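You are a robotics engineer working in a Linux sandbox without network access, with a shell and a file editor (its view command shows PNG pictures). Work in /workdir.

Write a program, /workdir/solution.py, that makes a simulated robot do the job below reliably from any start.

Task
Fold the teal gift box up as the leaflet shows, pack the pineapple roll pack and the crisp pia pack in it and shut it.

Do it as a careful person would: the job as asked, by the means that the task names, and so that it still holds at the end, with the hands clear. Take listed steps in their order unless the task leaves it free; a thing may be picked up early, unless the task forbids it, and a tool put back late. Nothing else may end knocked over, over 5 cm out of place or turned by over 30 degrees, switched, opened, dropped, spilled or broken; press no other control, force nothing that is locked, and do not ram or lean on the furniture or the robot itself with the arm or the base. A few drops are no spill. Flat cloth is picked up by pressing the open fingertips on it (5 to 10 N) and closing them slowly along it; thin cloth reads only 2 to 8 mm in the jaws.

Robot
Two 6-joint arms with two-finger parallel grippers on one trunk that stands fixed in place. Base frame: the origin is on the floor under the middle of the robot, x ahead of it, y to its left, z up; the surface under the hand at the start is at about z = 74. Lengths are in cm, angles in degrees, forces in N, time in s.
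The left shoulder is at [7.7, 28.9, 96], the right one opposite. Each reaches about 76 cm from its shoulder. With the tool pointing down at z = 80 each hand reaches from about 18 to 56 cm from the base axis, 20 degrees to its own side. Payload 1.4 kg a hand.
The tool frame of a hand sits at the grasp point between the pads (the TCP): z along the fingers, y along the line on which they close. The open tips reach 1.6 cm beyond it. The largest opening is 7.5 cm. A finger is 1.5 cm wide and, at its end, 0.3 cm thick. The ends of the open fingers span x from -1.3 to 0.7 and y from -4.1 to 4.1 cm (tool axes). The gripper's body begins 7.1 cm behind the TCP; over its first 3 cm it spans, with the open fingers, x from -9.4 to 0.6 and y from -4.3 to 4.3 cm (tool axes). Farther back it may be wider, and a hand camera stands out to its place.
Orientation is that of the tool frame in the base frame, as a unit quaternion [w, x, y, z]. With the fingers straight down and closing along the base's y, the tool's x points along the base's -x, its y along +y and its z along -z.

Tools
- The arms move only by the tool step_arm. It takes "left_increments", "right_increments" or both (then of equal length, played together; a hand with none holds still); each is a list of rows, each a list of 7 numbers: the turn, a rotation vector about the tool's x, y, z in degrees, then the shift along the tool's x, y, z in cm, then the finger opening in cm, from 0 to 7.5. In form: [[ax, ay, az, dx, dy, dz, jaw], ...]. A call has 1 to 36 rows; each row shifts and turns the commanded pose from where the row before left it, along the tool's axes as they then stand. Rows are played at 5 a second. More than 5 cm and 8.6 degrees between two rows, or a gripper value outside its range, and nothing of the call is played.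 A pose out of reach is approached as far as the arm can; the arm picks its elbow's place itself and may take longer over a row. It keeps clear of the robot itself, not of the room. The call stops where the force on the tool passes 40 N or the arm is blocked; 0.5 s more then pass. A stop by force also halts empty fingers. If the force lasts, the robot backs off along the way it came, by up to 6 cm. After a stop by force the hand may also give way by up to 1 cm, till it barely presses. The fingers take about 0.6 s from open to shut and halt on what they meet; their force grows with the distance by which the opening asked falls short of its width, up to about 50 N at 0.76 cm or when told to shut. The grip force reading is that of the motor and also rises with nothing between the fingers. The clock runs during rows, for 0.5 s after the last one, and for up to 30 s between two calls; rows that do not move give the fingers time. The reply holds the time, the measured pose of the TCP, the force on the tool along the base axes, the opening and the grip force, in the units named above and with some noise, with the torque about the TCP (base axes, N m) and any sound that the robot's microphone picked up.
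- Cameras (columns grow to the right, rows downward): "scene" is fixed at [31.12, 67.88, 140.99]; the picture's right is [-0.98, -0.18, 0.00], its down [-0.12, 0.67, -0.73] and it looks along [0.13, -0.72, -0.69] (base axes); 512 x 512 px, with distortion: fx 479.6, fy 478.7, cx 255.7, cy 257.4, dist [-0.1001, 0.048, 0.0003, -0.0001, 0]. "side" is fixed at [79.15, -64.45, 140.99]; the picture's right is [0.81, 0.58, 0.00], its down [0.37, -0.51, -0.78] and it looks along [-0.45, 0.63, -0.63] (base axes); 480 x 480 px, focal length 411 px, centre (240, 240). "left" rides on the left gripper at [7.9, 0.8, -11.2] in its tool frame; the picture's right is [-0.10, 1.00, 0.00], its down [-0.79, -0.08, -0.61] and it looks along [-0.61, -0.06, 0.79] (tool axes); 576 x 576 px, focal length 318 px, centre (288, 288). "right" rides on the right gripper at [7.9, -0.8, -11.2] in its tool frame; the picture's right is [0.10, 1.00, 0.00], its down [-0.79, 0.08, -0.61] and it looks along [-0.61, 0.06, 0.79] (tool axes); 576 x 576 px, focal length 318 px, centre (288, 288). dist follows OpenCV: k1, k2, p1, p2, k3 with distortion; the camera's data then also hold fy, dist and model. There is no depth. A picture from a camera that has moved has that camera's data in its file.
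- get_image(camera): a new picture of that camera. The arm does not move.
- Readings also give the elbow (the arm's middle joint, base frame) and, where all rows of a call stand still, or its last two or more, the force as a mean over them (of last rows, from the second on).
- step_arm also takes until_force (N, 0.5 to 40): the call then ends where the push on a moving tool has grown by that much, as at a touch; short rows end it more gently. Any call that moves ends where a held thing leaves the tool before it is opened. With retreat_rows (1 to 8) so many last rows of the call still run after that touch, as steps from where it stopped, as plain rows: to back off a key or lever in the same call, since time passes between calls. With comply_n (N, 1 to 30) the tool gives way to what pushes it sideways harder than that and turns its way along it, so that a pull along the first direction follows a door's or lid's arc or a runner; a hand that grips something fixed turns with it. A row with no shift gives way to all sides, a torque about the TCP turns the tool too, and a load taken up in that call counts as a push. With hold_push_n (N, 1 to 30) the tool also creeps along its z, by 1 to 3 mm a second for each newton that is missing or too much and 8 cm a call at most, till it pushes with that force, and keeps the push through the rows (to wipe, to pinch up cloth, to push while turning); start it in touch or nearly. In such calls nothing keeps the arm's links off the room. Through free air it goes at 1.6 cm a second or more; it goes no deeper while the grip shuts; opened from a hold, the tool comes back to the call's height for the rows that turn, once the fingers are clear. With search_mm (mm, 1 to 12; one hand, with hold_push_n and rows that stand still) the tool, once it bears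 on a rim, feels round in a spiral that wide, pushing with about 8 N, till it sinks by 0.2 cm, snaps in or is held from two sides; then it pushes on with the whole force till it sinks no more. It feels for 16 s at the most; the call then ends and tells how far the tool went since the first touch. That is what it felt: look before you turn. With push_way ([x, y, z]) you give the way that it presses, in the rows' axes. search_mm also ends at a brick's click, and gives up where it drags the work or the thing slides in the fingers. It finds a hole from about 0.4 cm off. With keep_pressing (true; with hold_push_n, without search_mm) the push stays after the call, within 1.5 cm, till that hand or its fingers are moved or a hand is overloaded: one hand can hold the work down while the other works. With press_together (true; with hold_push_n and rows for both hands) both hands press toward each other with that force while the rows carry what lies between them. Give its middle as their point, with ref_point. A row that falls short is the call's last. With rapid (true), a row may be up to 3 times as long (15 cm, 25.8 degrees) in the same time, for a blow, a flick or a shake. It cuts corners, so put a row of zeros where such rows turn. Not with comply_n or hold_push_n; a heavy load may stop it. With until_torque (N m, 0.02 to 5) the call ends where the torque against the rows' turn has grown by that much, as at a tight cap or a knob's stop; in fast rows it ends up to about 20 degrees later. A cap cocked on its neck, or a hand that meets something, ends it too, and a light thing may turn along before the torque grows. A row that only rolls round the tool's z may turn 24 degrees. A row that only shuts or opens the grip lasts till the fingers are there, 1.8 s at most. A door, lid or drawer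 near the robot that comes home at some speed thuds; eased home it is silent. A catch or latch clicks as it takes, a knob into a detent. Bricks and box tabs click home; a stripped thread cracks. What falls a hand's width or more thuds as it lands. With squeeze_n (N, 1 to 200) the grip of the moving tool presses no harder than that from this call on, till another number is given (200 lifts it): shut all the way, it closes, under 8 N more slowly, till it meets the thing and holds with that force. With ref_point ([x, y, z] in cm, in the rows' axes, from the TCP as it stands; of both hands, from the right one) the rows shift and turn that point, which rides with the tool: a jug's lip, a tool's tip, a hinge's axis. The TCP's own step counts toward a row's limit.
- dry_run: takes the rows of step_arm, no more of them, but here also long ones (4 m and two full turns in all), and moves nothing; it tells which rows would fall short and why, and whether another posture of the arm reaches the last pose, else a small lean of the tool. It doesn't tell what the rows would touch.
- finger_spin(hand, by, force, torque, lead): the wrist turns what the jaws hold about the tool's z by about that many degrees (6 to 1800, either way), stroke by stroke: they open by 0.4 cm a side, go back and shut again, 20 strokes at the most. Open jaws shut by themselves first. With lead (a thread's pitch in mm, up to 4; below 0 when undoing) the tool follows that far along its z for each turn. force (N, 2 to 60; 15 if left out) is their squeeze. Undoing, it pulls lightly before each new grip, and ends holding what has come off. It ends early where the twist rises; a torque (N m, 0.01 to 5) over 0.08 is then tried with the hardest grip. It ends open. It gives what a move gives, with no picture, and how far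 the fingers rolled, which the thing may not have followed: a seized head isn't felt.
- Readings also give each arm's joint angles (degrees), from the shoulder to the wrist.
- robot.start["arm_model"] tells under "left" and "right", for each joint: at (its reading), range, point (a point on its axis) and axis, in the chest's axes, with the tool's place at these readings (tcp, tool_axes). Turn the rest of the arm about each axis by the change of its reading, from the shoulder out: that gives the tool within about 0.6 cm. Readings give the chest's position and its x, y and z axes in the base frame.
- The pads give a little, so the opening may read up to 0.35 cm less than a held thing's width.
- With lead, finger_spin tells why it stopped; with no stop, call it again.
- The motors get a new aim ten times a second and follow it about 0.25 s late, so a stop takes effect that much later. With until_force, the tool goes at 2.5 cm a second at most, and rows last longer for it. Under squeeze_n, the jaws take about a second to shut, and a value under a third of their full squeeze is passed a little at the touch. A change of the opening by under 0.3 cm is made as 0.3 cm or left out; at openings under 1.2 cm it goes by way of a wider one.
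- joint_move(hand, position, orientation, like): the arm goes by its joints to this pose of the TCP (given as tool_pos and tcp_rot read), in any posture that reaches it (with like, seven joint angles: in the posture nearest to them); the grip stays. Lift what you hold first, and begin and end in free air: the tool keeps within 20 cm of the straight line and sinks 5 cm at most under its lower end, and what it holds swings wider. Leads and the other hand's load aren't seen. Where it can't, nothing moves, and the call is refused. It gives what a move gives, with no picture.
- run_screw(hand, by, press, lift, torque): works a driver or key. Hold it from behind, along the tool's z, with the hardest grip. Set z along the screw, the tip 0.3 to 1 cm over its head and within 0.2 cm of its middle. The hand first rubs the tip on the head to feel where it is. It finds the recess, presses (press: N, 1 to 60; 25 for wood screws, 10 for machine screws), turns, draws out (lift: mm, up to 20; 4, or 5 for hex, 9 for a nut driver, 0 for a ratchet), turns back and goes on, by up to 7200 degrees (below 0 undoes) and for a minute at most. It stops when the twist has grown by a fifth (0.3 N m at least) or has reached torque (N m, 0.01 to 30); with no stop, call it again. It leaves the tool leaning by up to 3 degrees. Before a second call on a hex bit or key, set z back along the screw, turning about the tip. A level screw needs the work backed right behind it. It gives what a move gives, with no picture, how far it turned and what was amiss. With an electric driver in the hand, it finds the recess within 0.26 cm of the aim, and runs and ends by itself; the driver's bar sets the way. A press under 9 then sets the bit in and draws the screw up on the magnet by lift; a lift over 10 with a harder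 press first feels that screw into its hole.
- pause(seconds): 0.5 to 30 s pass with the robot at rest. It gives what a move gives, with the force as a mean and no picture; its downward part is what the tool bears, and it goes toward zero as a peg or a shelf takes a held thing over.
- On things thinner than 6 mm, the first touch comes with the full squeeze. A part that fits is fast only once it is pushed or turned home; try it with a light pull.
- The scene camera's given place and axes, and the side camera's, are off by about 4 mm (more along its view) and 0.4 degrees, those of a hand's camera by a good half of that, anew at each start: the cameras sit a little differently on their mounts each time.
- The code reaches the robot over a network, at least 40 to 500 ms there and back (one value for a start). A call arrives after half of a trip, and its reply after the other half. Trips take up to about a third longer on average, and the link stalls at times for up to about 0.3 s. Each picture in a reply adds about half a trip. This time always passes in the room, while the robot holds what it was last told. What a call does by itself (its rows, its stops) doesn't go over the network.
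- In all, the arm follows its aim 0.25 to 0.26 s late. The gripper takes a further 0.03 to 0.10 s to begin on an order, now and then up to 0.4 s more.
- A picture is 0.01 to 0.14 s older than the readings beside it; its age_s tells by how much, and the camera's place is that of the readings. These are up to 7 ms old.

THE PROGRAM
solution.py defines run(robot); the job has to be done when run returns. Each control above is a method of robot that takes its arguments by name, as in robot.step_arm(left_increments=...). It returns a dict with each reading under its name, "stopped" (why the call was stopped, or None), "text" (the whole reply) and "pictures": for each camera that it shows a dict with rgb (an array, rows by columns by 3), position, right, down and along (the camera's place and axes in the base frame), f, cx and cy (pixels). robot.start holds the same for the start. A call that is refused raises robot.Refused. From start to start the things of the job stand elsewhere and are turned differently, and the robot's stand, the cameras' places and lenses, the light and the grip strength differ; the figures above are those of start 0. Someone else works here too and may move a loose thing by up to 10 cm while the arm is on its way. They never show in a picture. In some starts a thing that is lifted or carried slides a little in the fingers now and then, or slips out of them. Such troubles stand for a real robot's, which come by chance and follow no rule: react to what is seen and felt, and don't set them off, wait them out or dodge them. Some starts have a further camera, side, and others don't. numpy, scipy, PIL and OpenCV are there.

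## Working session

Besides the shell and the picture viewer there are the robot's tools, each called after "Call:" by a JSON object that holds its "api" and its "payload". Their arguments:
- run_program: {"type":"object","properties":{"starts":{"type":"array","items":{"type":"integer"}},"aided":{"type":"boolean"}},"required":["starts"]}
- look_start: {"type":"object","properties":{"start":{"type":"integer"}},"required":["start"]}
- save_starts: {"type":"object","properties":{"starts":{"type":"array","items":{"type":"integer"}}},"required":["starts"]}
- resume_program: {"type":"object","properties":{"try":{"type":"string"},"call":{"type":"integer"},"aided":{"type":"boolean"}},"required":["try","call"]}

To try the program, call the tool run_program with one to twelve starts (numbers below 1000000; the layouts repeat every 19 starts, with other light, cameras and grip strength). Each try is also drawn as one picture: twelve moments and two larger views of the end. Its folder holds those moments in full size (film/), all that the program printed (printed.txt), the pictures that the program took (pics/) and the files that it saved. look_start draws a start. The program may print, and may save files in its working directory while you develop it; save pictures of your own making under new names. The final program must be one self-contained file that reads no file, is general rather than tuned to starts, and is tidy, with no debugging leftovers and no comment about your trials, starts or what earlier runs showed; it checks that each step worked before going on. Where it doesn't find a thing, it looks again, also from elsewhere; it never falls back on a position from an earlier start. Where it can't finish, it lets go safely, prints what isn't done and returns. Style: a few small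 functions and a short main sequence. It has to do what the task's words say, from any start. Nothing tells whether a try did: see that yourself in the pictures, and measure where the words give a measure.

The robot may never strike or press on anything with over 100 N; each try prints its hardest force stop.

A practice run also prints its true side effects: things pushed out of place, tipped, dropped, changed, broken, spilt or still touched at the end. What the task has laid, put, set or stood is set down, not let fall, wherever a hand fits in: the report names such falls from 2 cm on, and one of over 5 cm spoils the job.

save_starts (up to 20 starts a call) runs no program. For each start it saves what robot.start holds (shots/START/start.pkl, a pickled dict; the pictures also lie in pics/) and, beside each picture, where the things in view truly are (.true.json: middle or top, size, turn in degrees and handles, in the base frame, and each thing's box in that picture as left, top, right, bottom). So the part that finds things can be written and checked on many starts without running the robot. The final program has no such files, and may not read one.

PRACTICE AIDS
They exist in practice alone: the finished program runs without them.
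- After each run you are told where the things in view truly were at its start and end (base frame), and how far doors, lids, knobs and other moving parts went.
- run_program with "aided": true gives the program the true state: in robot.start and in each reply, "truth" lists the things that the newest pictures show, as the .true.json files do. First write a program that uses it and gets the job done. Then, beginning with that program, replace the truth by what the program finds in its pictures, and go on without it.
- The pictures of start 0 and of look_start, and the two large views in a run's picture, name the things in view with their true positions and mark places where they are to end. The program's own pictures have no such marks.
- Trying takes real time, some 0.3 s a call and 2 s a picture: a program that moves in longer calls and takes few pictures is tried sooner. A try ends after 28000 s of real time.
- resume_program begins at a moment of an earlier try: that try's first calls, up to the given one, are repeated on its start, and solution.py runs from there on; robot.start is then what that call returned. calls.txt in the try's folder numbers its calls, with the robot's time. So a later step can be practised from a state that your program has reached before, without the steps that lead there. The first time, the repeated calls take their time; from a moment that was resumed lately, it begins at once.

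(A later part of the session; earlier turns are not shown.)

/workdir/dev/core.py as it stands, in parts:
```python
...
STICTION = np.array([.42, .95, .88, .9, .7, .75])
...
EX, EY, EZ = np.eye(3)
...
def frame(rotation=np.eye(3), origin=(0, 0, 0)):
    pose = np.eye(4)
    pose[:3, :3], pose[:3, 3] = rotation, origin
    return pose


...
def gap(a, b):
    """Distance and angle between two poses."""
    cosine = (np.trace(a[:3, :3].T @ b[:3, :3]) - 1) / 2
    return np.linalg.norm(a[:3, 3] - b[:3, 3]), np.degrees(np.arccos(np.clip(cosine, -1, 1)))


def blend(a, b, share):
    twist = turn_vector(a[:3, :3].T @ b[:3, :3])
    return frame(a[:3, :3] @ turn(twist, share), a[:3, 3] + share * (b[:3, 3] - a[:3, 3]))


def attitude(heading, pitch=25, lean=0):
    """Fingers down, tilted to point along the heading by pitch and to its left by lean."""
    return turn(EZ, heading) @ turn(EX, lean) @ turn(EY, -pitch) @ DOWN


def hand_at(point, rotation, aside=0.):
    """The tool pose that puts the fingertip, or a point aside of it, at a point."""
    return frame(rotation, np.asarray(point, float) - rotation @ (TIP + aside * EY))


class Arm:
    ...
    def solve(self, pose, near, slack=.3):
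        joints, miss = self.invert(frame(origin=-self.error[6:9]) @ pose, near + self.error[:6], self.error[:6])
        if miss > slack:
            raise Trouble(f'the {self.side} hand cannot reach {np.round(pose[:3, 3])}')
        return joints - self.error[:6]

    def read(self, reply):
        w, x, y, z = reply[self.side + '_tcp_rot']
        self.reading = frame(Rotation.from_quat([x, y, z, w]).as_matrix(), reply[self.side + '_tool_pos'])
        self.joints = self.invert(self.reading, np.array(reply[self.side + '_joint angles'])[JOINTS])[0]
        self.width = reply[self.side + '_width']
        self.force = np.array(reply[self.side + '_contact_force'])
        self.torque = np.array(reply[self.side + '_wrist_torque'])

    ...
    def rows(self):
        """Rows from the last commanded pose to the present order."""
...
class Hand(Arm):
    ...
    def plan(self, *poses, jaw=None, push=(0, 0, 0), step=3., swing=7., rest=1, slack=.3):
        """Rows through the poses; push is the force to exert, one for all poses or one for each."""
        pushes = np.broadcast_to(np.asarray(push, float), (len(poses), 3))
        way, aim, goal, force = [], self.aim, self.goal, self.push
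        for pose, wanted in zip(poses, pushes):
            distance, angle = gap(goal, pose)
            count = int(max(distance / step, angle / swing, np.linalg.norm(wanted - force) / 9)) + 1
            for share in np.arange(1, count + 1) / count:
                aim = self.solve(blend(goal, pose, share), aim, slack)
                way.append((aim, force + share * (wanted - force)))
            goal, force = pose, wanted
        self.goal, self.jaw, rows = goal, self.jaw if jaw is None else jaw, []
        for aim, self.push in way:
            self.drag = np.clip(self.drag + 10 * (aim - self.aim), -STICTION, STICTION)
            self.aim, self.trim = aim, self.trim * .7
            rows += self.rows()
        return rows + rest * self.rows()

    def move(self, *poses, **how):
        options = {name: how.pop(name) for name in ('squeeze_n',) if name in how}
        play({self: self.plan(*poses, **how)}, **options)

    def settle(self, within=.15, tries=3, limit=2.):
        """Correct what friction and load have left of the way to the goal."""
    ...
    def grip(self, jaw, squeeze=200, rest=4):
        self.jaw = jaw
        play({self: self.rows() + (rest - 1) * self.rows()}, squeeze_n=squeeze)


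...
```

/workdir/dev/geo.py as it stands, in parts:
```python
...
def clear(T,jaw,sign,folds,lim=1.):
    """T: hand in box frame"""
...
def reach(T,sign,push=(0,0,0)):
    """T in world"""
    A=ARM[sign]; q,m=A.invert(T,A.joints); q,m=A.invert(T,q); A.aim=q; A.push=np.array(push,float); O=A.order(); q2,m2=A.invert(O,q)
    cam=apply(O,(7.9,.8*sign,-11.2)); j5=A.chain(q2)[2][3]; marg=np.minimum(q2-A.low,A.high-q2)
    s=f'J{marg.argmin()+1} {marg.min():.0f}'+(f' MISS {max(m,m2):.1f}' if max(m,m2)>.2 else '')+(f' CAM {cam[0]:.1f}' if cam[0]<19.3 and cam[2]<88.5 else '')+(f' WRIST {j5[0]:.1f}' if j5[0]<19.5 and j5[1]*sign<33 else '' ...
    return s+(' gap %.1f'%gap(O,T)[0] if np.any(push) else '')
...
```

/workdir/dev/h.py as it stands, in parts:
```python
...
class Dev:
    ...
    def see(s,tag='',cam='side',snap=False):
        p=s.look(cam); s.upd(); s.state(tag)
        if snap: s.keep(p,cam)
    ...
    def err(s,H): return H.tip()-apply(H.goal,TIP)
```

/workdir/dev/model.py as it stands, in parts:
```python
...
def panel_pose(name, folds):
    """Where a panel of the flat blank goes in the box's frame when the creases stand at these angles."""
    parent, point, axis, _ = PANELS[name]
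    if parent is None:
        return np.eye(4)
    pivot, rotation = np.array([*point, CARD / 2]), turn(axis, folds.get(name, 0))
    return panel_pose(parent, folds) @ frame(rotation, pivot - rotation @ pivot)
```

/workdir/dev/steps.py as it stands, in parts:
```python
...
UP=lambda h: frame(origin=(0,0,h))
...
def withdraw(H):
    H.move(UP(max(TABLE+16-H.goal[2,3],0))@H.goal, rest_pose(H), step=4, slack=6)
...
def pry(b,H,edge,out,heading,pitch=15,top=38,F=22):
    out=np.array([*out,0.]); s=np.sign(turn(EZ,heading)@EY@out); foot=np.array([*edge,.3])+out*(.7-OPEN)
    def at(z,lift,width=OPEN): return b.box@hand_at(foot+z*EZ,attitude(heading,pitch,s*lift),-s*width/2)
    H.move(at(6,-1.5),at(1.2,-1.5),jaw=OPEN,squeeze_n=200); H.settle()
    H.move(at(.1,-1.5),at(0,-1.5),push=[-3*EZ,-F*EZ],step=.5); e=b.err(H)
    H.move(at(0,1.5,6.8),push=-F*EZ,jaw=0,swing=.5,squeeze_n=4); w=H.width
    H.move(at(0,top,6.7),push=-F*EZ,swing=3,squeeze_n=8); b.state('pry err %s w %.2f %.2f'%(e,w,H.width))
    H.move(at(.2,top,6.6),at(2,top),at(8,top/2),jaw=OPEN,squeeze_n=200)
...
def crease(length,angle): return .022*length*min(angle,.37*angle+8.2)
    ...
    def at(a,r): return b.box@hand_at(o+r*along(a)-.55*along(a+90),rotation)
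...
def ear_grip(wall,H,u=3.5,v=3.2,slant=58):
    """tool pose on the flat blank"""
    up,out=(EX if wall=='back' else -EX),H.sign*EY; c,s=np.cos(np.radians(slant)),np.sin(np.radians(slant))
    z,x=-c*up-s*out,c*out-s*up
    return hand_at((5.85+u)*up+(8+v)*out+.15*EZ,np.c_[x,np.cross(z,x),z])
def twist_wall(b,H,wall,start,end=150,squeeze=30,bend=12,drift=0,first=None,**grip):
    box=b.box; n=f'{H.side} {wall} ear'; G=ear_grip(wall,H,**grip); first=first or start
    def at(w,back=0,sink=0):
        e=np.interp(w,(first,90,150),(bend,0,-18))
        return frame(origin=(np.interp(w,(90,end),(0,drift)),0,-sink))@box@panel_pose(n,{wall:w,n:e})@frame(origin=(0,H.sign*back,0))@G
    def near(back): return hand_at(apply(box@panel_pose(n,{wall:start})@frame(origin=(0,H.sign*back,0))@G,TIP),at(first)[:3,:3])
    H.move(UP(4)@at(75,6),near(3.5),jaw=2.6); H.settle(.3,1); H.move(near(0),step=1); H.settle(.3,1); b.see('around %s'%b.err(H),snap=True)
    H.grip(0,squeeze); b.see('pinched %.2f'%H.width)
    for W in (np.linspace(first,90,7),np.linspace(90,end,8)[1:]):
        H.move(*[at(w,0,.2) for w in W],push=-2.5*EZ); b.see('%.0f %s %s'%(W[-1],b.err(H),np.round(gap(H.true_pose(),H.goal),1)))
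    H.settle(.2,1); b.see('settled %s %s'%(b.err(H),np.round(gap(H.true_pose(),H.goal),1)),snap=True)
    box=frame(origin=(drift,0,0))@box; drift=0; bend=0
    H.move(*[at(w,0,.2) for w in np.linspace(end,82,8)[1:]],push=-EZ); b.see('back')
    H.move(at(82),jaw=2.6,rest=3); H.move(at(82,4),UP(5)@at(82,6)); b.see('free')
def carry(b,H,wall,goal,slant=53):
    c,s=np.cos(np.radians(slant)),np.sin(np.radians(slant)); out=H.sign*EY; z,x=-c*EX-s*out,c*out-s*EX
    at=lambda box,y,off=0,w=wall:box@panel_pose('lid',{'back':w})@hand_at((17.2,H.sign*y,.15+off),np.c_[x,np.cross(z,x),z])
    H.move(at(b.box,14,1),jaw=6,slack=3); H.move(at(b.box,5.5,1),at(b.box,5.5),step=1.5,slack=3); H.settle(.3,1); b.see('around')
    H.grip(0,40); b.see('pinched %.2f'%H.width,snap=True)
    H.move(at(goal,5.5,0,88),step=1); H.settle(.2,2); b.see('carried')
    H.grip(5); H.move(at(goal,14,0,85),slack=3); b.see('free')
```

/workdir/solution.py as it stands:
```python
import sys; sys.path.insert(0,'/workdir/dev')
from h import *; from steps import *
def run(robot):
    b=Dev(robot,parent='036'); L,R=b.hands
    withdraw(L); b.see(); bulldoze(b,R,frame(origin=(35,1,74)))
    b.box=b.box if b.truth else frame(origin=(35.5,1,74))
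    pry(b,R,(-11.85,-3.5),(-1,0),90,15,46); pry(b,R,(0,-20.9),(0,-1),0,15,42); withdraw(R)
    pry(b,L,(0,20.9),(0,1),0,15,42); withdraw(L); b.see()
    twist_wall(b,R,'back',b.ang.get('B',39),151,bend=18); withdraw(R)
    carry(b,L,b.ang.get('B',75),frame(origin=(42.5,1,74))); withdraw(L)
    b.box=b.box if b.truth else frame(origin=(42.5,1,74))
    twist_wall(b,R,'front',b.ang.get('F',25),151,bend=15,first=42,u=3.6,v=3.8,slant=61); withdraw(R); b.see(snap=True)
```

```bash
cd /workdir && cat dev/geo.py dev/fake.py
```

```text
"""offline checks: hand cloud, clearances, drawings, fake robot"""
import sys,pickle; sys.path.insert(0,'/workdir/dev')
from model import *
np.set_printoptions(precision=1,suppress=True,linewidth=200)
def boxpts(lo,hi,d=.6):
    g=np.stack(np.meshgrid(*[np.linspace(a,b,max(2,int((b-a)/d)+1)) for a,b in zip(lo,hi)]),-1).reshape(-1,3); return g[((g==lo)|(g==hi)).any(1)]
def cloud(jaw,sign=1):
    C={}; F=[]
    for z in np.arange(1.6,-7.2,-.3):
        lo=np.interp(z,[-5.3,-3.3,-2,-.3,1.6],[-9.4,-6,-4,-2,-.3]); t=np.interp(z,[-7,1.6],[1.9,.3])
        for x in np.linspace(lo,.55,int((.55-lo)/.4)+2):
            for y in (0,t): F+=[(x,jaw/2+y,z),(x,-jaw/2-y,z)]
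    F=np.array(F); C['tip']=F[F[:,2]>0]; C['finger']=F[F[:,2]<=0]
    C['body']=boxpts((-10,-4.3,-10.2),(.6,4.3,-7.1))
    C['motor']=np.array([(-4.7+3.3*np.cos(a),3.3*np.sin(a),z) for a in np.arange(0,6.28,.25) for z in np.arange(-24,-10,.7)])
    c=np.array([7.9,.8*sign,-11.2]); C['cam']=np.r_[c+np.array([.8,0,-1])+boxpts((-1.3,)*3,(1.3,)*3),np.linspace((-1.5,0,-15),c+(.8,0,-1),20)]
    return C
def dist_panel(name,folds,P):
    Q=apply(np.linalg.inv(panel_pose(name,folds)),P); poly=np.array(PANELS[name][3],np.float32)
    a=poly[None]; b=np.roll(poly,-1,0)[None]; q=Q[:,None,:2]; t=np.clip(((q-a)*(b-a)).sum(2)/((b-a)**2).sum(2),0,1); d=np.linalg.norm(a+t[...,None]*(b-a)-q,axis=2).min(1)
    cr=((a[...,1]>q[...,1])!=(b[...,1]>q[...,1]))&(q[...,0]<(b-a)[...,0]*(q-a)[...,1]/((b-a)[...,1]+1e-9)+a[...,0]); d[cr.sum(1)%2==1]=0
    return np.hypot(d,Q[:,2]-.15)-.15
def clear(T,jaw,sign,folds,lim=1.):
    """T: hand in box frame"""
    out=[]
    for part,P in cloud(jaw,sign).items():
        P=apply(T,P)
        if P[:,2].min()<lim and part not in('tip','finger'): out.append(f'{part}/table {P[:,2].min():.1f}')
        for n in PANELS:
            if part in('tip','finger') and np.allclose(panel_pose(n,folds),np.eye(4)): continue
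            d=dist_panel(n,folds,P).min()
            if d<lim: out.append(f'{part}/{n} {d:.1f}')
    return ', '.join(out)
def between(Ta,ja,Tb,jb):
    from scipy.spatial import cKDTree
    return cKDTree(apply(Ta,np.vstack(list(cloud(ja,1).values())))).query(apply(Tb,np.vstack(list(cloud(jb,-1).values()))))[0].min()
ST=pickle.load(open('/workdir/shots/0/start.pkl','rb'))
ARM={s:Arm(ST,k,ST['arm_model'][k]) for s,k in((1,'left'),(-1,'right'))}
def reach(T,sign,push=(0,0,0)):
    """T in world"""
    A=ARM[sign]; q,m=A.invert(T,A.joints); q,m=A.invert(T,q); A.aim=q; A.push=np.array(push,float); O=A.order(); q2,m2=A.invert(O,q)
    cam=apply(O,(7.9,.8*sign,-11.2)); j5=A.chain(q2)[2][3]; marg=np.minimum(q2-A.low,A.high-q2)
    s=f'J{marg.argmin()+1} {marg.min():.0f}'+(f' MISS {max(m,m2):.1f}' if max(m,m2)>.2 else '')+(f' CAM {cam[0]:.1f}' if cam[0]<19.3 and cam[2]<88.5 else '')+(f' WRIST {j5[0]:.1f}' if j5[0]<19.5 and j5[1]*sign<33 else '')
    return s+(' gap %.1f'%gap(O,T)[0] if np.any(push) else '')
def draw(scenes,S=300,k=7.5):
    rows=[]
    for folds,hands in scenes:
        ims=[]
        for u,v,o in((EX,EZ,(0,10)),(-EY,EZ,(0,10)),(EX,EY,(0,0))):
            im=np.full((S,S,3),255,np.uint8); px=lambda P:np.c_[S/2+k*(P@u-o[0]),S/2-k*(P@v-o[1])].astype(np.int32)
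            for T,jaw,sign in hands:
                for x,y in px(apply(T,np.vstack(list(cloud(jaw,sign).values())))): cv2.circle(im,(int(x),int(y)),1,(255,170,120) if sign>0 else (130,130,255),-1)
            for n,(_,_,_,poly) in PANELS.items(): cv2.polylines(im,[px(apply(panel_pose(n,folds),np.c_[poly,[.15]*len(poly)]))],True,(0,110,0),1,cv2.LINE_AA)
            ims.append(im)
        rows.append(np.vstack(ims))
    cv2.imwrite('/tmp/a.png',np.hstack(rows))
"""dev/py dev/fake.py RUN CALL : runs solution.py on a kinematic stand-in, reports reach / trunk / hand-hand trouble"""
import sys,os,glob,pickle,runpy,io,contextlib; sys.path.insert(0,'/workdir/dev')
from geo import *
import collections
class Fake:
    Refused=RuntimeError
    def __init__(s,run=None,call=None):
        s.A={k:Arm(ST,k,ST['arm_model'][k]) for k in('left','right')}; s.T={k:a.sent for k,a in s.A.items()}; s.jaw=dict(left=7.5,right=7.5); s.clock=0; s.n=0; s.truth=None
        s.true=dict(s.T); s.hands=None; s.warn=collections.OrderedDict()
        if run:
            st=pickle.load(open(glob.glob(f'/workdir/runs/{run}*/state.pkl')[0],'rb')); s.clock=next(k for k in st if st[k]['n']==call); v=st[s.clock]; s.n=call
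            for k,a in s.A.items(): s.T[k]=v[k]['sent']; a.joints=v[k]['aim']; s.jaw[k]=v[k]['jaw']
        s.start=s.reply(); s.start['arm_model']=ST['arm_model']
    def reply(s):
        r={'clock':s.clock,'stopped':None,'text':'','chest position':ST['chest position'],'truth':None}
        for k,a in s.A.items():
            H=s.hands and s.hands[k]; q=H.aim if H else a.joints; T=a.chain(q)[0]; x,y,z,w=Rotation.from_matrix(T[:3,:3]).as_quat(); s.true[k]=T
            r.update({k+'_tool_pos':T[:3,3],k+'_tcp_rot':[w,x,y,z],k+'_joint angles':np.insert(q,2,0),k+'_width':s.jaw[k],k+'_contact_force':[0,0,0],k+'_wrist_torque':[0,0,0],k+'_gripper_force':0})
        return r
    def step_arm(s,**kw):
        import gc,core
        s.hands=s.hands or {o.side:o for o in gc.get_objects() if isinstance(o,core.Hand)}; s.n+=1; w={}
        for k,a in s.A.items():
            sg=1 if k=='left' else -1; rows=kw.get(k+'_increments',[])
            for i,row in enumerate(rows):
                s.T[k]=s.T[k]@frame(turn(row[:3],1),row[3:6]); s.jaw[k]=row[6]; a.joints,m=a.invert(s.T[k],a.joints); cam=apply(s.T[k],(7.9,.8*sg,-11.2)); j5=a.chain(a.joints)[2][3]
                if m>.2: w[k+' MISS '+str(a.joints.round())[:0]]=round(m,1); print(a.joints,file=sys.stderr) if i==len(rows)-1 else 0
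                if cam[0]<19.3 and cam[2]<88.5: w[k+' CAM']=round(cam[0],1)
                if j5[0]<19.5 and j5[1]*sg<33: w[k+' WRIST']=round(j5[0],1)
                if i%3==0 or i==len(rows)-1:
                    o='left' if k=='right' else 'right'; P={k:s.T[k],o:s.true[o]}
                    if gap(*P.values())[0]<25:
                        d=between(P['left'],s.jaw['left'],P['right'],s.jaw['right'])
                        if d<3: w['hands']=min(round(d,1),w.get('hands',9))
            s.clock+=len(rows)*.1
        r=s.reply(); s.clock+=.5
        for k in s.A:
            d,an=gap(s.T[k],s.true[k])
            if k+'_increments' in kw and (d>8.5 or an>17): w[k+' gap']=round(d,1)
        if w: print('  call',s.n,{k:float(v) for k,v in w.items()},file=sys.stderr)
        return r
    def get_image(s,camera): s.n+=1; return {'pictures':{camera:ST['pictures'][camera]}}
if __name__=='__main__':
    os.makedirs('/tmp/fake',exist_ok=True); os.chdir('/tmp/fake'); f=Fake(*([sys.argv[1],int(sys.argv[2])] if len(sys.argv)>2 else []))
    with contextlib.redirect_stdout(io.StringIO()): runpy.run_path('/workdir/solution.py')['run'](f)
    print('ok',f.n)
```

```bash
cd /workdir && cat runs/057*/printed.txt | cut -c1-150 | head -40; ls runs/057*/; sed -n 40,48p runs/057*/calls.txt | cut -c1-100
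```

```text
resume 62.6 62.6
#37  ([32.0, 0.3, 74.1], -1.0, 0) B=41
#42 pushed [0.24 0.05 0.03] ([36.3, 0.9, 74.1], 0.0, 0) B=38 LW=25
#44  ([36.3, 0.9, 74.1], 0.0, 0) B=38 LW=25
#51 pry err [-0.68 -0.6  -0.35] w 6.91 2.46 ([36.5, 0.9, 74.2], 0.0, 0) F=13 B=38
#58 pry err [-1.03 -0.27 -0.53] w 6.86 5.91 ([36.7, 0.9, 74.2], 0.0, 0) F=13 B=38 RT=4 RI=42
#66 pry err [-0.85  0.33 -0.23] w 6.78 6.37 ([36.7, 1.1, 74.2], 0.0, 0) F=13 B=38 LT=10 LI=40 RI=16 LW=25
#69  ([36.7, 1.1, 74.2], 0.0, 0) LI=15 RI=16 LW=25
#73 around [ 0.29 -0.1   0.2 ] ([36.7, 1.1, 74.2], 0.0, 0) F=13 B=38 RI=16 LW=25
#75 pinched 0.19 ([36.9, 1.4, 74.1], 0.0, 0) F=13 B=37 RBe=16 RI=16 lid=4 LW=25 RW=10
#77 90 [-0.99  0.11  0.66] [1.1 4.4] ([35.8, 1.4, 74.3], -2.0, 1) F=13 B=85 RI=16 LW=25
#79 151 [-0.94  0.9   0.69] [1.4 4.2] ([35.5, 1.8, 74.1], 6.0, 0) F=13 B=142 LBe=-12 RBe=-14 RI=16 LW=25 RW=-3
#81 settled [-0.07  0.92  0.68] [1.1 3. ] ([36.6, 2.0, 74.2], 5.0, 0) F=13 B=144 LBe=-15 RBe=-16 RI=16 lid=2 LW=25 RW=-4
#83 back ([38.0, 1.5, 74.9], 2.0, 4) F=13 B=85 LBe=-2 RBe=2 RO=2 RI=16 LW=25
#86 free ([37.8, 1.3, 74.1], 1.0, 0) F=13 B=76 LI=15 RI=16 LW=25
#91 around ([37.8, 1.3, 74.1], 1.0, 0) F=13 B=76 LBe=-2 LI=15 LW=25
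#93 pinched 0.22 ([37.5, 1.3, 74.2], 1.0, 0) F=13 B=73 LBe=-2 LI=15 lid=2 LW=5
#97 carried ([42.6, 1.0, 74.2], 0.0, 0) F=13 B=84 LBe=-2 LI=15 lid=5 LW=5
#100 free ([42.5, 1.0, 74.1], 0.0, 0) F=13 B=76 LBe=-2 LI=15 RI=16 LW=14
Traceback (most recent call last):
  File "solution.py", line 12, in run
    twist_wall(b,R,'front',b.ang.get('F',25),151,bend=15,first=42,u=3.6,v=3.8,slant=61); withdraw(R); b.see(snap=True)
    ~~~~~~~~~~^^^^^^^^^^^^^^^^^^^^^^^^^^^^^^^^^^^^^^^^^^^^^^^^^^^^^^^^^^^^^^^^^^^^^^^^^
  File "/workdir/dev/steps.py", line 96, in twist_wall
    H.move(UP(4)@at(75,6),near(3.5),jaw=2.6); H.settle(.3,1); H.move(near(0),step=1); H.settle(.3,1); b.see('around %s'%b.err(H),snap=True)
    ~~~~~~^^^^^^^^^^^^^^^^^^^^^^^^^^^^^^^^^^
  File "/workdir/dev/core.py", line 168, in move
    play({self: self.plan(*poses, **how)}, **options)
    ~~~~^^^^^^^^^^^^^^^^^^^^^^^^^^^^^^^^^^^^^^^^^^^^^
  File "/workdir/dev/core.py", line 202, in play
    raise Trouble(reply['stopped'] or next(line for line in reply['text'].split('\n') if 'short' in line))
core.Trouble: stopped in row 22 (right hand): the force on the tool passed its limit at 48 N (the readings are from after the stop); the commanded pos
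calls.txt
film
film.png
log.txt
pics
printed.txt
snap01_side.pkl
snap02_side.pkl
snap03_side.pkl
solution.py
state.pkl
40 72.7 s step_arm
41 73.7 s step_arm
42 73.8 s get_image
43 76.5 s step_arm
44 76.6 s get_image
45 80.6 s step_arm
46 81.6 s step_arm
47 82.5 s step_arm
48 83.5 s step_arm
```

```bash
cd /workdir && python3 - <<'E'
import re
s=open('dev/steps.py').read()
s=s.replace("box=b.box; n=f'{H.side} {wall} ear'; G=ear_grip(wall,H,**grip); first=first or start","box=b.box; n=f'{H.side} {wall} ear'; G=ear_grip(wall,H,**grip); first=first or start; start=max(start,27)")
s=s.replace("H.move(UP(4)@at(75,6),near(3.5),jaw=2.6); H.settle(.3,1);","H.move(UP(4)@at(75,6),UP(2)@near(3.5),jaw=2.6); H.move(near(3.5),step=1); H.settle(.2,2);")
open('dev/steps.py','w').write(s)
E
cat > solution.py <<'E'
import sys; sys.path.insert(0,'/workdir/dev')
from h import *; from steps import *
def run(robot):
    b=Dev(robot,parent='057'); L,R=b.hands
    b.see()
    b.box=b.box if b.truth else frame(origin=(36,1,74))
    for i in range(2): pry(b,R,(-11.85,-3.5),(-1,0),90,15,38,25); b.see()
    pry(b,R,(0,-20.9),(0,-1),0,15,42); withdraw(R)
    pry(b,L,(0,20.9),(0,1),0,15,42); withdraw(L); b.see()
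    twist_wall(b,R,'back',b.ang.get('B',39),151,bend=18); withdraw(R)
    carry(b,L,b.ang.get('B',75),frame(origin=(42.5,1,74))); withdraw(L)
    b.box=b.box if b.truth else frame(origin=(42.5,1,74))
    twist_wall(b,R,'front',b.ang.get('F',25),151,bend=15,first=42,u=3.6,v=3.8,slant=61); withdraw(R); b.see(snap=True)
E
dev/py dev/fake.py 057 43
```

```text
  call 46 {'right gap': 9.2}
  call 52 {'right gap': 9.3}
Traceback (most recent call last):
  File "/workdir/dev/fake.py", line 45, in <module>
    with contextlib.redirect_stdout(io.StringIO()): runpy.run_path('/workdir/solution.py')['run'](f)
                                                    ~~~~~~~~~~~~~~~~~~~~~~~~~~~~~~~~~~~~~~~~~~~~~^^^
  File "/workdir/solution.py", line 11, in run
    carry(b,L,b.ang.get('B',75),frame(origin=(42.5,1,74))); withdraw(L)
    ~~~~~^^^^^^^^^^^^^^^^^^^^^^^^^^^^^^^^^^^^^^^^^^^^^^^^^
  File "/workdir/dev/steps.py", line 107, in carry
    H.move(at(b.box,14,1),jaw=6,slack=3); H.move(at(b.box,5.5,1),at(b.box,5.5),step=1.5,slack=3); H.settle(.3,1); b.see('around')
    ~~~~~~^^^^^^^^^^^^^^^^^^^^^^^^^^^^^^
  File "/workdir/dev/core.py", line 168, in move
    play({self: self.plan(*poses, **how)}, **options)
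                ~~~~~~~~~^^^^^^^^^^^^^^^
  File "/workdir/dev/core.py", line 156, in plan
    aim = self.solve(blend(goal, pose, share), aim, slack)
  File "/workdir/dev/core.py", line 104, in solve
    raise Trouble(f'the {self.side} hand cannot reach {np.round(pose[:3, 3])}')
core.Trouble: the left hand cannot reach [44. 20. 87.]
```

Call:
{"api": "resume_program", "payload": {"try": "057_start0", "call": 43, "aided": true}}

```text
start 0: the program ran to its end; ended at 227 s after 92 calls; force stops 0; side effects: none; picture: runs/058_start0/film.png
truly, at the start (base frame, cm): teal gift box middle [40.6, -2.6, 74.1], turned -77.0 degrees; pineapple roll pack middle [43.1, 26.3, 74.9], turned -55.0 degrees; teal gift box inside top [41.0, -2.5, 74.3], turned -77.0 degrees; crisp pia pack middle [38.5, -33.0, 74.9], turned 35.0 degrees; teal gift box right front ear middle [34.4, -14.9, 74.1], turned to -0.0 degrees (shut 90.0, open 0.0); teal gift box left front ear middle [29.7, 5.8, 74.1], turned to -0.0 degrees (shut 90.0, open 0.0); teal gift box left wall top middle [37.3, 11.8, 74.1], turned to 0.0 degrees (shut 90.0, open 0.0); teal gift box right outer wall middle [43.1, -13.7, 74.1], turned to -0.0 degrees (shut 90.0, open 0.0); teal gift box left outer wall middle [38.1, 8.5, 74.1], turned to -0.0 degrees (shut 90.0, open 0.0); teal gift box left inner wall middle [36.6, 15.0, 74.1], turned to 0.0 degrees (shut 90.0, open 0.0); teal gift box right wall top middle [43.9, -17.0, 74.1], turned to 0.0 degrees (shut 90.0, open 0.0); teal gift box right inner wall middle [44.6, -20.3, 74.1], turned to 0.0 degrees (shut 90.0, open 0.0); teal gift box front wall middle [31.9, -4.6, 74.1], turned to 0.0 degrees (shut 90.0, open 0.0); teal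 gift box right back ear middle [51.6, -11.0, 74.1], turned to 0.0 degrees (shut 90.0, open 0.0); teal gift box left back ear middle [46.9, 9.7, 74.1], turned to 0.0 degrees (shut 90.0, open 0.0); teal gift box back wall middle [49.4, -0.6, 74.1], turned to -0.0 degrees (shut 90.0, open 0.0)
truly, at the end (base frame, cm): teal gift box middle [42.6, 0.9, 74.1], turned -89.0 degrees; pineapple roll pack middle [44.4, 27.0, 74.9], turned -43.0 degrees; teal gift box inside top [43.0, 0.9, 74.3], turned -89.0 degrees; crisp pia pack middle [38.5, -33.0, 74.9], turned 35.0 degrees; teal gift box left inner wall middle [42.1, 18.9, 75.1], turned to 16.3 degrees (shut 90.0, open 0.0); teal gift box left front ear middle [35.7, 11.4, 77.0], turned to -2.4 degrees (shut 90.0, open 0.0); teal gift box right inner wall middle [43.0, -17.1, 75.1], turned to 15.7 degrees (shut 90.0, open 0.0); teal gift box right front ear middle [36.2, -9.9, 77.0], turned to -2.6 degrees (shut 90.0, open 0.0); teal gift box left wall top middle [42.2, 15.7, 74.2], turned to 1.2 degrees (shut 90.0, open 0.0); teal gift box right wall top middle [43.0, -13.9, 74.2], turned to 0.6 degrees (shut 90.0, open 0.0); teal gift box left outer wall middle [42.3, 12.3, 74.2], turned to 0.4 degrees (shut 90.0, open 0.0); teal gift box left lid wing middle [51.6, 10.5, 85.6], turned to 14.7 degrees (shut 90.0, open 0.0); teal gift box right outer wall middle [42.9, -10.5, 74.2], turned to 0.5 degrees (shut 90.0, open 0.0); teal gift box left back ear middle [49.3, 11.7, 76.9], turned to -1.7 degrees (shut 90.0, open 0.0); teal gift box right lid wing middle [52.6, -8.3, 85.4], turned to 1.4 degrees (shut 90.0, open 0.0); teal gift box right back ear middle [49.8, -9.5, 76.9], turned to -1.8 degrees (shut 90.0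, open 0.0)
truly, parts that move: teal gift box right front ear turns from 90 (shut) to 0 (open) degrees: -0 at the start, -18.2 to 13.5 on the way, -2.6 at the end; teal gift box left front ear turns from 90 (shut) to 0 (open) degrees: -0 at the start, -13.7 to -0 on the way, -2.4 at the end; teal gift box left wall top turns from 90 (shut) to 0 (open) degrees: 0 at the start, 0 to 9.2 on the way, 1.2 at the end; teal gift box right outer wall turns from 90 (shut) to 0 (open) degrees: -0 at the start, -0.1 to 2.1 on the way, 0.5 at the end; teal gift box left outer wall turns from 90 (shut) to 0 (open) degrees: -0 at the start, -0.1 to 1.7 on the way, 0.4 at the end; teal gift box left inner wall turns from 90 (shut) to 0 (open) degrees: 0 at the start, 0 to 39.4 on the way, 16.3 at the end; teal gift box right wall top turns from 90 (shut) to 0 (open) degrees: 0 at the start, 0 to 4.8 on the way, 0.6 at the end; teal gift box right inner wall turns from 90 (shut) to 0 (open) degrees: 0 at the start, 0 to 42 on the way, 15.7 at the end
resume 76.5 76.5
#44  ([36.3, 0.9, 74.1], 0.0, 0) B=38 LW=25
#50 pry err [-0.81 -1.06 -0.65] w 6.91 6.51 ([36.2, 0.9, 74.1], 0.0, 0) F=45 B=38
#52  ([36.2, 0.9, 74.1], 0.0, 0) F=18 B=38
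#58 pry err [-0.79 -0.92 -0.61] w 6.59 5.62 ([36.3, 0.9, 74.1], 0.0, 0) F=60 B=38
#60  ([36.4, 0.9, 74.1], 0.0, 0) F=26 B=38
#67 pry err [-1.08 -0.27 -0.55] w 6.89 5.91 ([36.3, 0.9, 74.2], 0.0, 0) F=26 B=37 RT=5 RI=42
#76 pry err [-0.8   0.49 -0.25] w 6.70 6.29 ([36.4, 1.0, 74.1], 0.0, 0) F=26 B=37 LT=9 LI=39 RI=16 LW=25
#79  ([36.4, 1.0, 74.2], 0.0, 0) LI=15 RI=16 LW=25
#86 around [-0.03 -0.    0.12] ([36.4, 1.0, 74.2], 0.0, 0) F=26 B=37 RI=16 LW=25
#88 pinched 0.22 ([36.2, 1.3, 74.2], 1.0, 1) F=26 B=36 RBe=18 RI=16 LW=25
#90 90 [-1.02  0.05  0.89] [1.3 4.3] ([35.0, 1.4, 74.2], 0.0, 0) F=26 B=83 RI=16 LW=25
#92 151 [-1.13  1.24  0.93] [1.8 5.2] ([35.3, 2.4, 74.1], 5.0, 0) F=26 B=142 LBe=-11 RBe=-15 RI=16 LW=25
#94 settled [0.49 0.68 0.92] [1.2 2.9] ([37.4, 2.2, 74.2], 1.0, 0) F=26 B=143 LBe=-15 RBe=-17 RI=16 LW=25
#96 back ([38.2, 1.9, 74.2], -2.0, 0) F=26 B=85 LBe=-2 RBe=-2 RI=16 LW=25 RW=2
#99 free ([38.0, 2.0, 74.1], -3.0, 0) F=26 B=75 RBe=-2 LI=15 RI=16
#104 around ([38.0, 2.0, 74.1], -3.0, 0) F=26 B=75 LBe=-2 RBe=-2 LI=15 LW=25
#106 pinched 0.22 ([38.2, 1.8, 74.2], -3.0, 0) F=26 B=71 LBe=-2 RBe=-2 LI=15 lid=4 LW=5
#110 carried ([42.8, 1.0, 74.2], -1.0, 0) F=26 B=85 LBe=-2 RBe=-2 LI=15 lid=4 LW=5
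#113 free ([42.8, 1.0, 74.2], 0.0, 0) F=26 B=75 LBe=-2 LI=15 RI=16 LW=15
#120 around [0.12 0.08 0.05] ([42.9, 1.0, 74.2], 0.0, 0) F=26 B=75 RBe=-2 LI=15 RI=16
#122 pinched 0.24 ([43.2, 1.5, 74.2], 0.0, 0) F=39 B=72 RFe=14 RBe=-2 LO=2 LI=15 RI=16
#124 90 [0.57 0.08 0.18] [0.6 2.4] ([43.8, 1.5, 74.5], 1.0, 3) F=84 B=71 RBe=-2 LI=15 RI=16
#126 151 [0.93 0.3  0.58] [1.1 4. ] ([44.5, 1.7, 74.6], 0.0, 4) F=142 B=71 LFe=-8 RFe=-16 RBe=-2 RI=16
#128 settled [0.83 0.15 0.27] [0.9 2.8] ([44.4, 1.7, 74.7], 1.0, 4) F=144 B=71 LFe=-14 RFe=-18 RBe=-2 RO=2 RI=16
#130 back ([42.4, 1.0, 74.2], 1.0, 0) F=83 B=71 LFe=-2 RBe=-2 LI=16 RI=16
#133 free ([42.6, 0.9, 74.1], 1.0, 0) F=78 B=70 LFe=-2 RFe=-3 RBe=-2 LI=16 RI=16
#135  ([42.6, 0.9, 74.1], 1.0, 0) LFe=-2 RFe=-3 LBe=-2 RBe=-2 LI=16 RI=16 LW=15
```

```bash
cd /workdir
python3 - <<'E'
s=open('dev/core.py').read()
old=s[s.index("        pushes = np.broadcast_to"):s.index("        return rows + rest")]
new='''        pushes = np.broadcast_to(np.asarray(push, float), (len(poses), 3))
        jaws = np.broadcast_to(self.jaw if jaw is None else jaw, len(poses))
        way, aim, goal, force, opening = [], self.aim, self.goal, self.push, jaws[0]
        for pose, wanted, width in zip(poses, pushes, jaws):
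            distance, angle = gap(goal, pose)
            count = int(max(distance / step, angle / swing, np.linalg.norm(wanted - force) / 9)) + 1
            for share in np.arange(1, count + 1) / count:
                aim = self.solve(blend(goal, pose, share), aim, slack)
                way.append((aim, force + share * (wanted - force), opening + share * (width - opening)))
            goal, force, opening = pose, wanted, width
        self.goal, rows = goal, []
        for aim, self.push, self.jaw in way:
            self.drag = np.clip(self.drag + 10 * (aim - self.aim), -STICTION, STICTION)
            self.aim, self.trim = aim, self.trim * .7
            rows += self.rows()
'''
s=s.replace(old,new).replace("Rows through the poses; push is the force to exert, one for all poses or one for each.","Rows through the poses, with an opening and a force to exert: one for all poses or one for each.")
open('dev/core.py','w').write(s)
E
cat >> dev/steps.py <<'E'
def lid_grip(H,box,wall,y=5.5,off=0,slant=53):
    c,s=np.cos(np.radians(slant)),np.sin(np.radians(slant)); out=H.sign*EY; z,x=-c*EX-s*out,c*out-s*EX
    return box@panel_pose('lid',{'back':wall})@hand_at((17.2,H.sign*y,.15+off),np.c_[x,np.cross(z,x),z])
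def hold_lid(b,H,wall,force=5,to=88):
    at=lambda *a:lid_grip(H,b.box,*a); wall=max(wall,74)
    H.move(at(wall,14,1),jaw=6,slack=3); H.move(at(wall,5.5,.5),at(wall),step=1.5,slack=3); H.settle(.3,1)
    H.grip(0,50); H.move(UP(-.1)@at(to),push=-force*EZ,step=.5); H.settle(.4,1); b.see('held %.2f %s'%(H.width,b.err(H)))
def free_lid(b,H):
    H.move(H.goal,rest=2); H.grip(5); H.move(lid_grip(H,b.box,85,14),slack=3)
def front_ear(b,H,gap_=2.3):
    s=H.sign; R=attitude(-s*90,48)
    def at(x,y,jaw=5,z=2.2): return b.box@hand_at((x,s*y,z),R,s*jaw/2)
    H.move(at(-8.8,13,z=9),at(-8.8,12.8),jaw=5,squeeze_n=200); H.settle(.3,1)
    H.move(at(-6.5,12.7),at(-4,12),at(-3,10.8),at(-3,8.5),step=1,push=[(.5,0,0),(.7,-s*.4,0),(.5,-s*.8,0),(0,-s*1.4,0)]); b.see('ear 90 %s'%b.err(H),snap=True)
    H.move(at(-3,5.2),step=1,push=(0,-s*1.5,0)); H.settle(.3,1); b.see('in %s'%b.err(H))
    H.move(H.goal,at(-6.3+gap_,5,gap_),jaw=[5,gap_],step=.5,push=(0,-s,0),rest=3); b.see('squeezed %.2f %s'%(H.width,b.err(H)),snap=True)
    H.move(H.goal,at(-3,5.5),at(-3,10.5),at(-3,12,z=8),jaw=[gap_,5,5,5],step=1.5); b.see('out')
def back_ear(b,H):
    s=H.sign
    def at(x,y,z=3,heading=90,pitch=58,lean=0): return b.box@hand_at((x,s*y,z),attitude(-s*heading,pitch,s*lean))
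    way=[(7.8,13),(5.5,12.9),(3,11.8,3,85,55,5),(1.9,10,2.8,75,52,5),(1.6,8,2.6,65,50,5),(2,6,2.5,55,50,5),(3.4,4.7,2.5,45,50,5)]
    H.move(at(7.8,17,6),at(7.8,13),jaw=0,squeeze_n=200); H.settle(.3,1)
    E=np.radians([0,10,35,60,90,120,150]); P=[crease(5.5,np.degrees(e))/4.3*np.array([-np.cos(e),-s*np.sin(e),0]) for e in E]
    H.move(*[at(*w) for w in way[:5]],push=P[:5],step=1); b.see('ear 90 %s'%b.err(H),snap=True)
    H.move(*[at(*w) for w in way[5:]],push=P[5:],step=1); H.settle(.2,2); b.see('over %s'%b.err(H),snap=True)
    H.move(*[at(*w) for w in way[5:2:-1]],at(1.5,12,9,75,45),step=1.5); b.see('out')
def side_wall(b,H,x=-1.2):
    s=H.sign
    def at(y,z,lean,jaw,pitch=28): return b.box@hand_at((x,s*y,z),attitude(0,pitch,-s*lean),-s*jaw/2)
    def go(way,**k): H.move(*[at(*w[:4]) for w in way],jaw=[w[3] for w in way],push=[(0,-s*w[4],w[5]) for w in way],**k)
    H.move(at(22.3,7,45,0,20),at(22.3,.9,45,0,20),jaw=0,squeeze_n=200); H.settle(.2,2)
    H.move(at(21.3,.55,45,0,20),at(19.6,.55,45,0,20),at(18.8,1.2,45,0,20),step=.7); b.see('under %s'%b.err(H))
    go([(18.2,3,45,0,.3,.5),(17.4,4.9,45,0,.5,.6),(15.9,7,42,3,.7,.5),(13.8,8.6,38,6,.8,.2)],step=1); b.see('45 %s'%b.err(H))
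    go([(11.5,9.6,36,6,.9,0),(9,10,35,6,1,-.4),(6.8,9.7,35,6,1,-.7),(5,8.9,35,6,.8,-1.1)],step=1); b.see('90 %s'%b.err(H),snap=True)
    go([(4.4,7.8,33,6,.5,-1.6),(4.3,6.6,30,5.4,0,-2.2)],step=.7); b.see('180 %s'%b.err(H),snap=True)
    go([(4.6,5.3,20,4.4,0,-2.5),(5.3,4.2,8,3.4,0,-2.5)],step=.7); b.see('225 %s'%b.err(H),snap=True)
    go([(6.2,3.4,2,2.4,0,-2),(7.1,3,0,1.5,0,-1.5)],step=.5); b.see('265 %s'%b.err(H),snap=True)
    H.grip(0,15); b.see('squeezed %.2f'%H.width,snap=True)
    H.grip(2.5); b.see('opened'); H.move(UP(7)@H.goal); b.see('free',snap=True)
E
cat > solution.py <<'E'
import sys; sys.path.insert(0,'/workdir/dev')
from h import *; from steps import *
def run(robot):
    b=Dev(robot,parent='058'); L,R=b.hands
    b.see()
    hold_lid(b,L,b.ang.get('B',72))
    front_ear(b,R); back_ear(b,R); side_wall(b,R)
E
dev/py dev/fake.py 058 134
cat > /tmp/t.py <<'E'
from geo import *
f={'front':80,'back':88,'right front ear':85}
for w,e in zip([(7.8,13),(5.5,12.9),(3,11.8,3,85,55,5),(1.9,10,2.8,75,52,5),(1.6,8,2.6,65,50,5),(2,6,2.5,55,50,5),(3.4,4.7,2.5,45,50,5)],[0,10,35,60,90,120,150]):
    def at(x,y,z=3,heading=90,pitch=58,lean=0,s=-1): return hand_at((x,s*y,z),attitude(-s*heading,pitch,s*lean))
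    print(w,clear(at(*w),0,-1,{**f,'right back ear':e,'right inner':16}))
for y,z,l,j in [(13.8,8.6,38,6),(9,10,35,6),(4.3,6.6,30,5.4),(5.3,4.2,8,3.4),(7.1,3,0,1.5)]:
    print(y,clear(hand_at((-1.2,-y,z),attitude(0,28,l),j/2),j,-1,{'front':80,'back':88}))
E
dev/py /tmp/t.py
```

```text
(7.8, 13) finger/right wing 0.8
(5.5, 12.9) tip/right back ear -0.1, finger/right back ear 0.4, finger/right wing 0.9
(3, 11.8, 3, 85, 55, 5) tip/right back ear -0.1, finger/right back ear 0.0
(1.9, 10, 2.8, 75, 52, 5) tip/right back ear -0.1, finger/right back ear -0.1
(1.6, 8, 2.6, 65, 50, 5) tip/right back ear -0.1, finger/right back ear -0.1
(2, 6, 2.5, 55, 50, 5) tip/right back ear -0.1, finger/right front ear 0.3, finger/right back ear -0.1
(3.4, 4.7, 2.5, 45, 50, 5) tip/right back ear -0.1, finger/right back ear 0.1, body/lid 0.4, body/right wing 0.6
13.8 
9 
4.3 
5.3 
7.1 Traceback (most recent call last):
  File "/workdir/dev/fake.py", line 45, in <module>
    with contextlib.redirect_stdout(io.StringIO()): runpy.run_path('/workdir/solution.py')['run'](f)
                                                    ~~~~~~~~~~~~~~~~~~~~~~~~~~~~~~~~~~~~~~~~~~~~~^^^
  File "/workdir/solution.py", line 6, in run
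    hold_lid(b,L,b.ang.get('B',72))
    ~~~~~~~~^^^^^^^^^^^^^^^^^^^^^^^
  File "/workdir/dev/steps.py", line 116, in hold_lid
    H.move(at(wall,14,1),jaw=6,slack=3); H.move(at(wall,5.5,.5),at(wall),step=1.5,slack=3); H.settle(.3,1)
    ~~~~~~^^^^^^^^^^^^^^^^^^^^^^^^^^^^^
  File "/workdir/dev/core.py", line 169, in move
    play({self: self.plan(*poses, **how)}, **options)
                ~~~~~~~~~^^^^^^^^^^^^^^^
  File "/workdir/dev/core.py", line 157, in plan
    aim = self.solve(blend(goal, pose, share), aim, slack)
  File "/workdir/dev/core.py", line 104, in solve
    raise Trouble(f'the {self.side} hand cannot reach {np.round(pose[:3, 3])}')
core.Trouble: the left hand cannot reach [51. 16. 87.]
```

```bash
cd /workdir && cat > /tmp/t.py <<'E'
from geo import *
from steps import *
class H: sign=1
for x0 in (38,40,42.6):
  for slant in (40,53,65):
    print(x0,slant,[ (w,reach(lid_grip(H,frame(origin=(x0,1,74)),w,y,0,slant),1)) for w in (70,76,82,88) for y in (5.5,)], reach(lid_grip(H,frame(origin=(x0,1,74)),76,14,1,slant),1))
E
dev/py /tmp/t.py
```

```text
38 40 [(70, 'J4 6'), (76, 'J4 21'), (82, 'J4 34'), (88, 'J4 45')] J4 16
38 53 [(70, 'J4 21'), (76, 'J5 31'), (82, 'J5 33'), (88, 'J5 35')] J4 19
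38 65 [(70, 'J5 19'), (76, 'J5 20'), (82, 'J5 21'), (88, 'J5 23')] J5 20
40 40 [(70, 'J3 0 MISS 3.5'), (76, 'J4 15'), (82, 'J4 29'), (88, 'J4 41')] J4 11
40 53 [(70, 'J4 14'), (76, 'J4 28'), (82, 'J5 33'), (88, 'J5 35')] J4 15
40 65 [(70, 'J5 18'), (76, 'J5 20'), (82, 'J5 21'), (88, 'J5 23')] J4 17
42.6 40 [(70, 'J3 0 MISS 15.4'), (76, 'J4 3'), (82, 'J4 23'), (88, 'J4 36')] J4 3
42.6 53 [(70, 'J3 0 MISS 3.9'), (76, 'J4 20'), (82, 'J5 32'), (88, 'J5 34')] J4 9
42.6 65 [(70, 'J5 18'), (76, 'J5 20'), (82, 'J5 21'), (88, 'J5 22')] J4 11
```

```bash
cd /workdir && sed -i 's/def lid_grip(H,box,wall,y=5.5,off=0,slant=53)/def lid_grip(H,box,wall,y=5.5,off=0,slant=63)/' dev/steps.py && dev/py dev/fake.py 058 134
```

```text
ok 175[  2.56  67.45  39.29  85.    27.84 -85.44]
  call 136 {'left MISS ': 0.4}
  call 137 {'left MISS ': 0.4}
```

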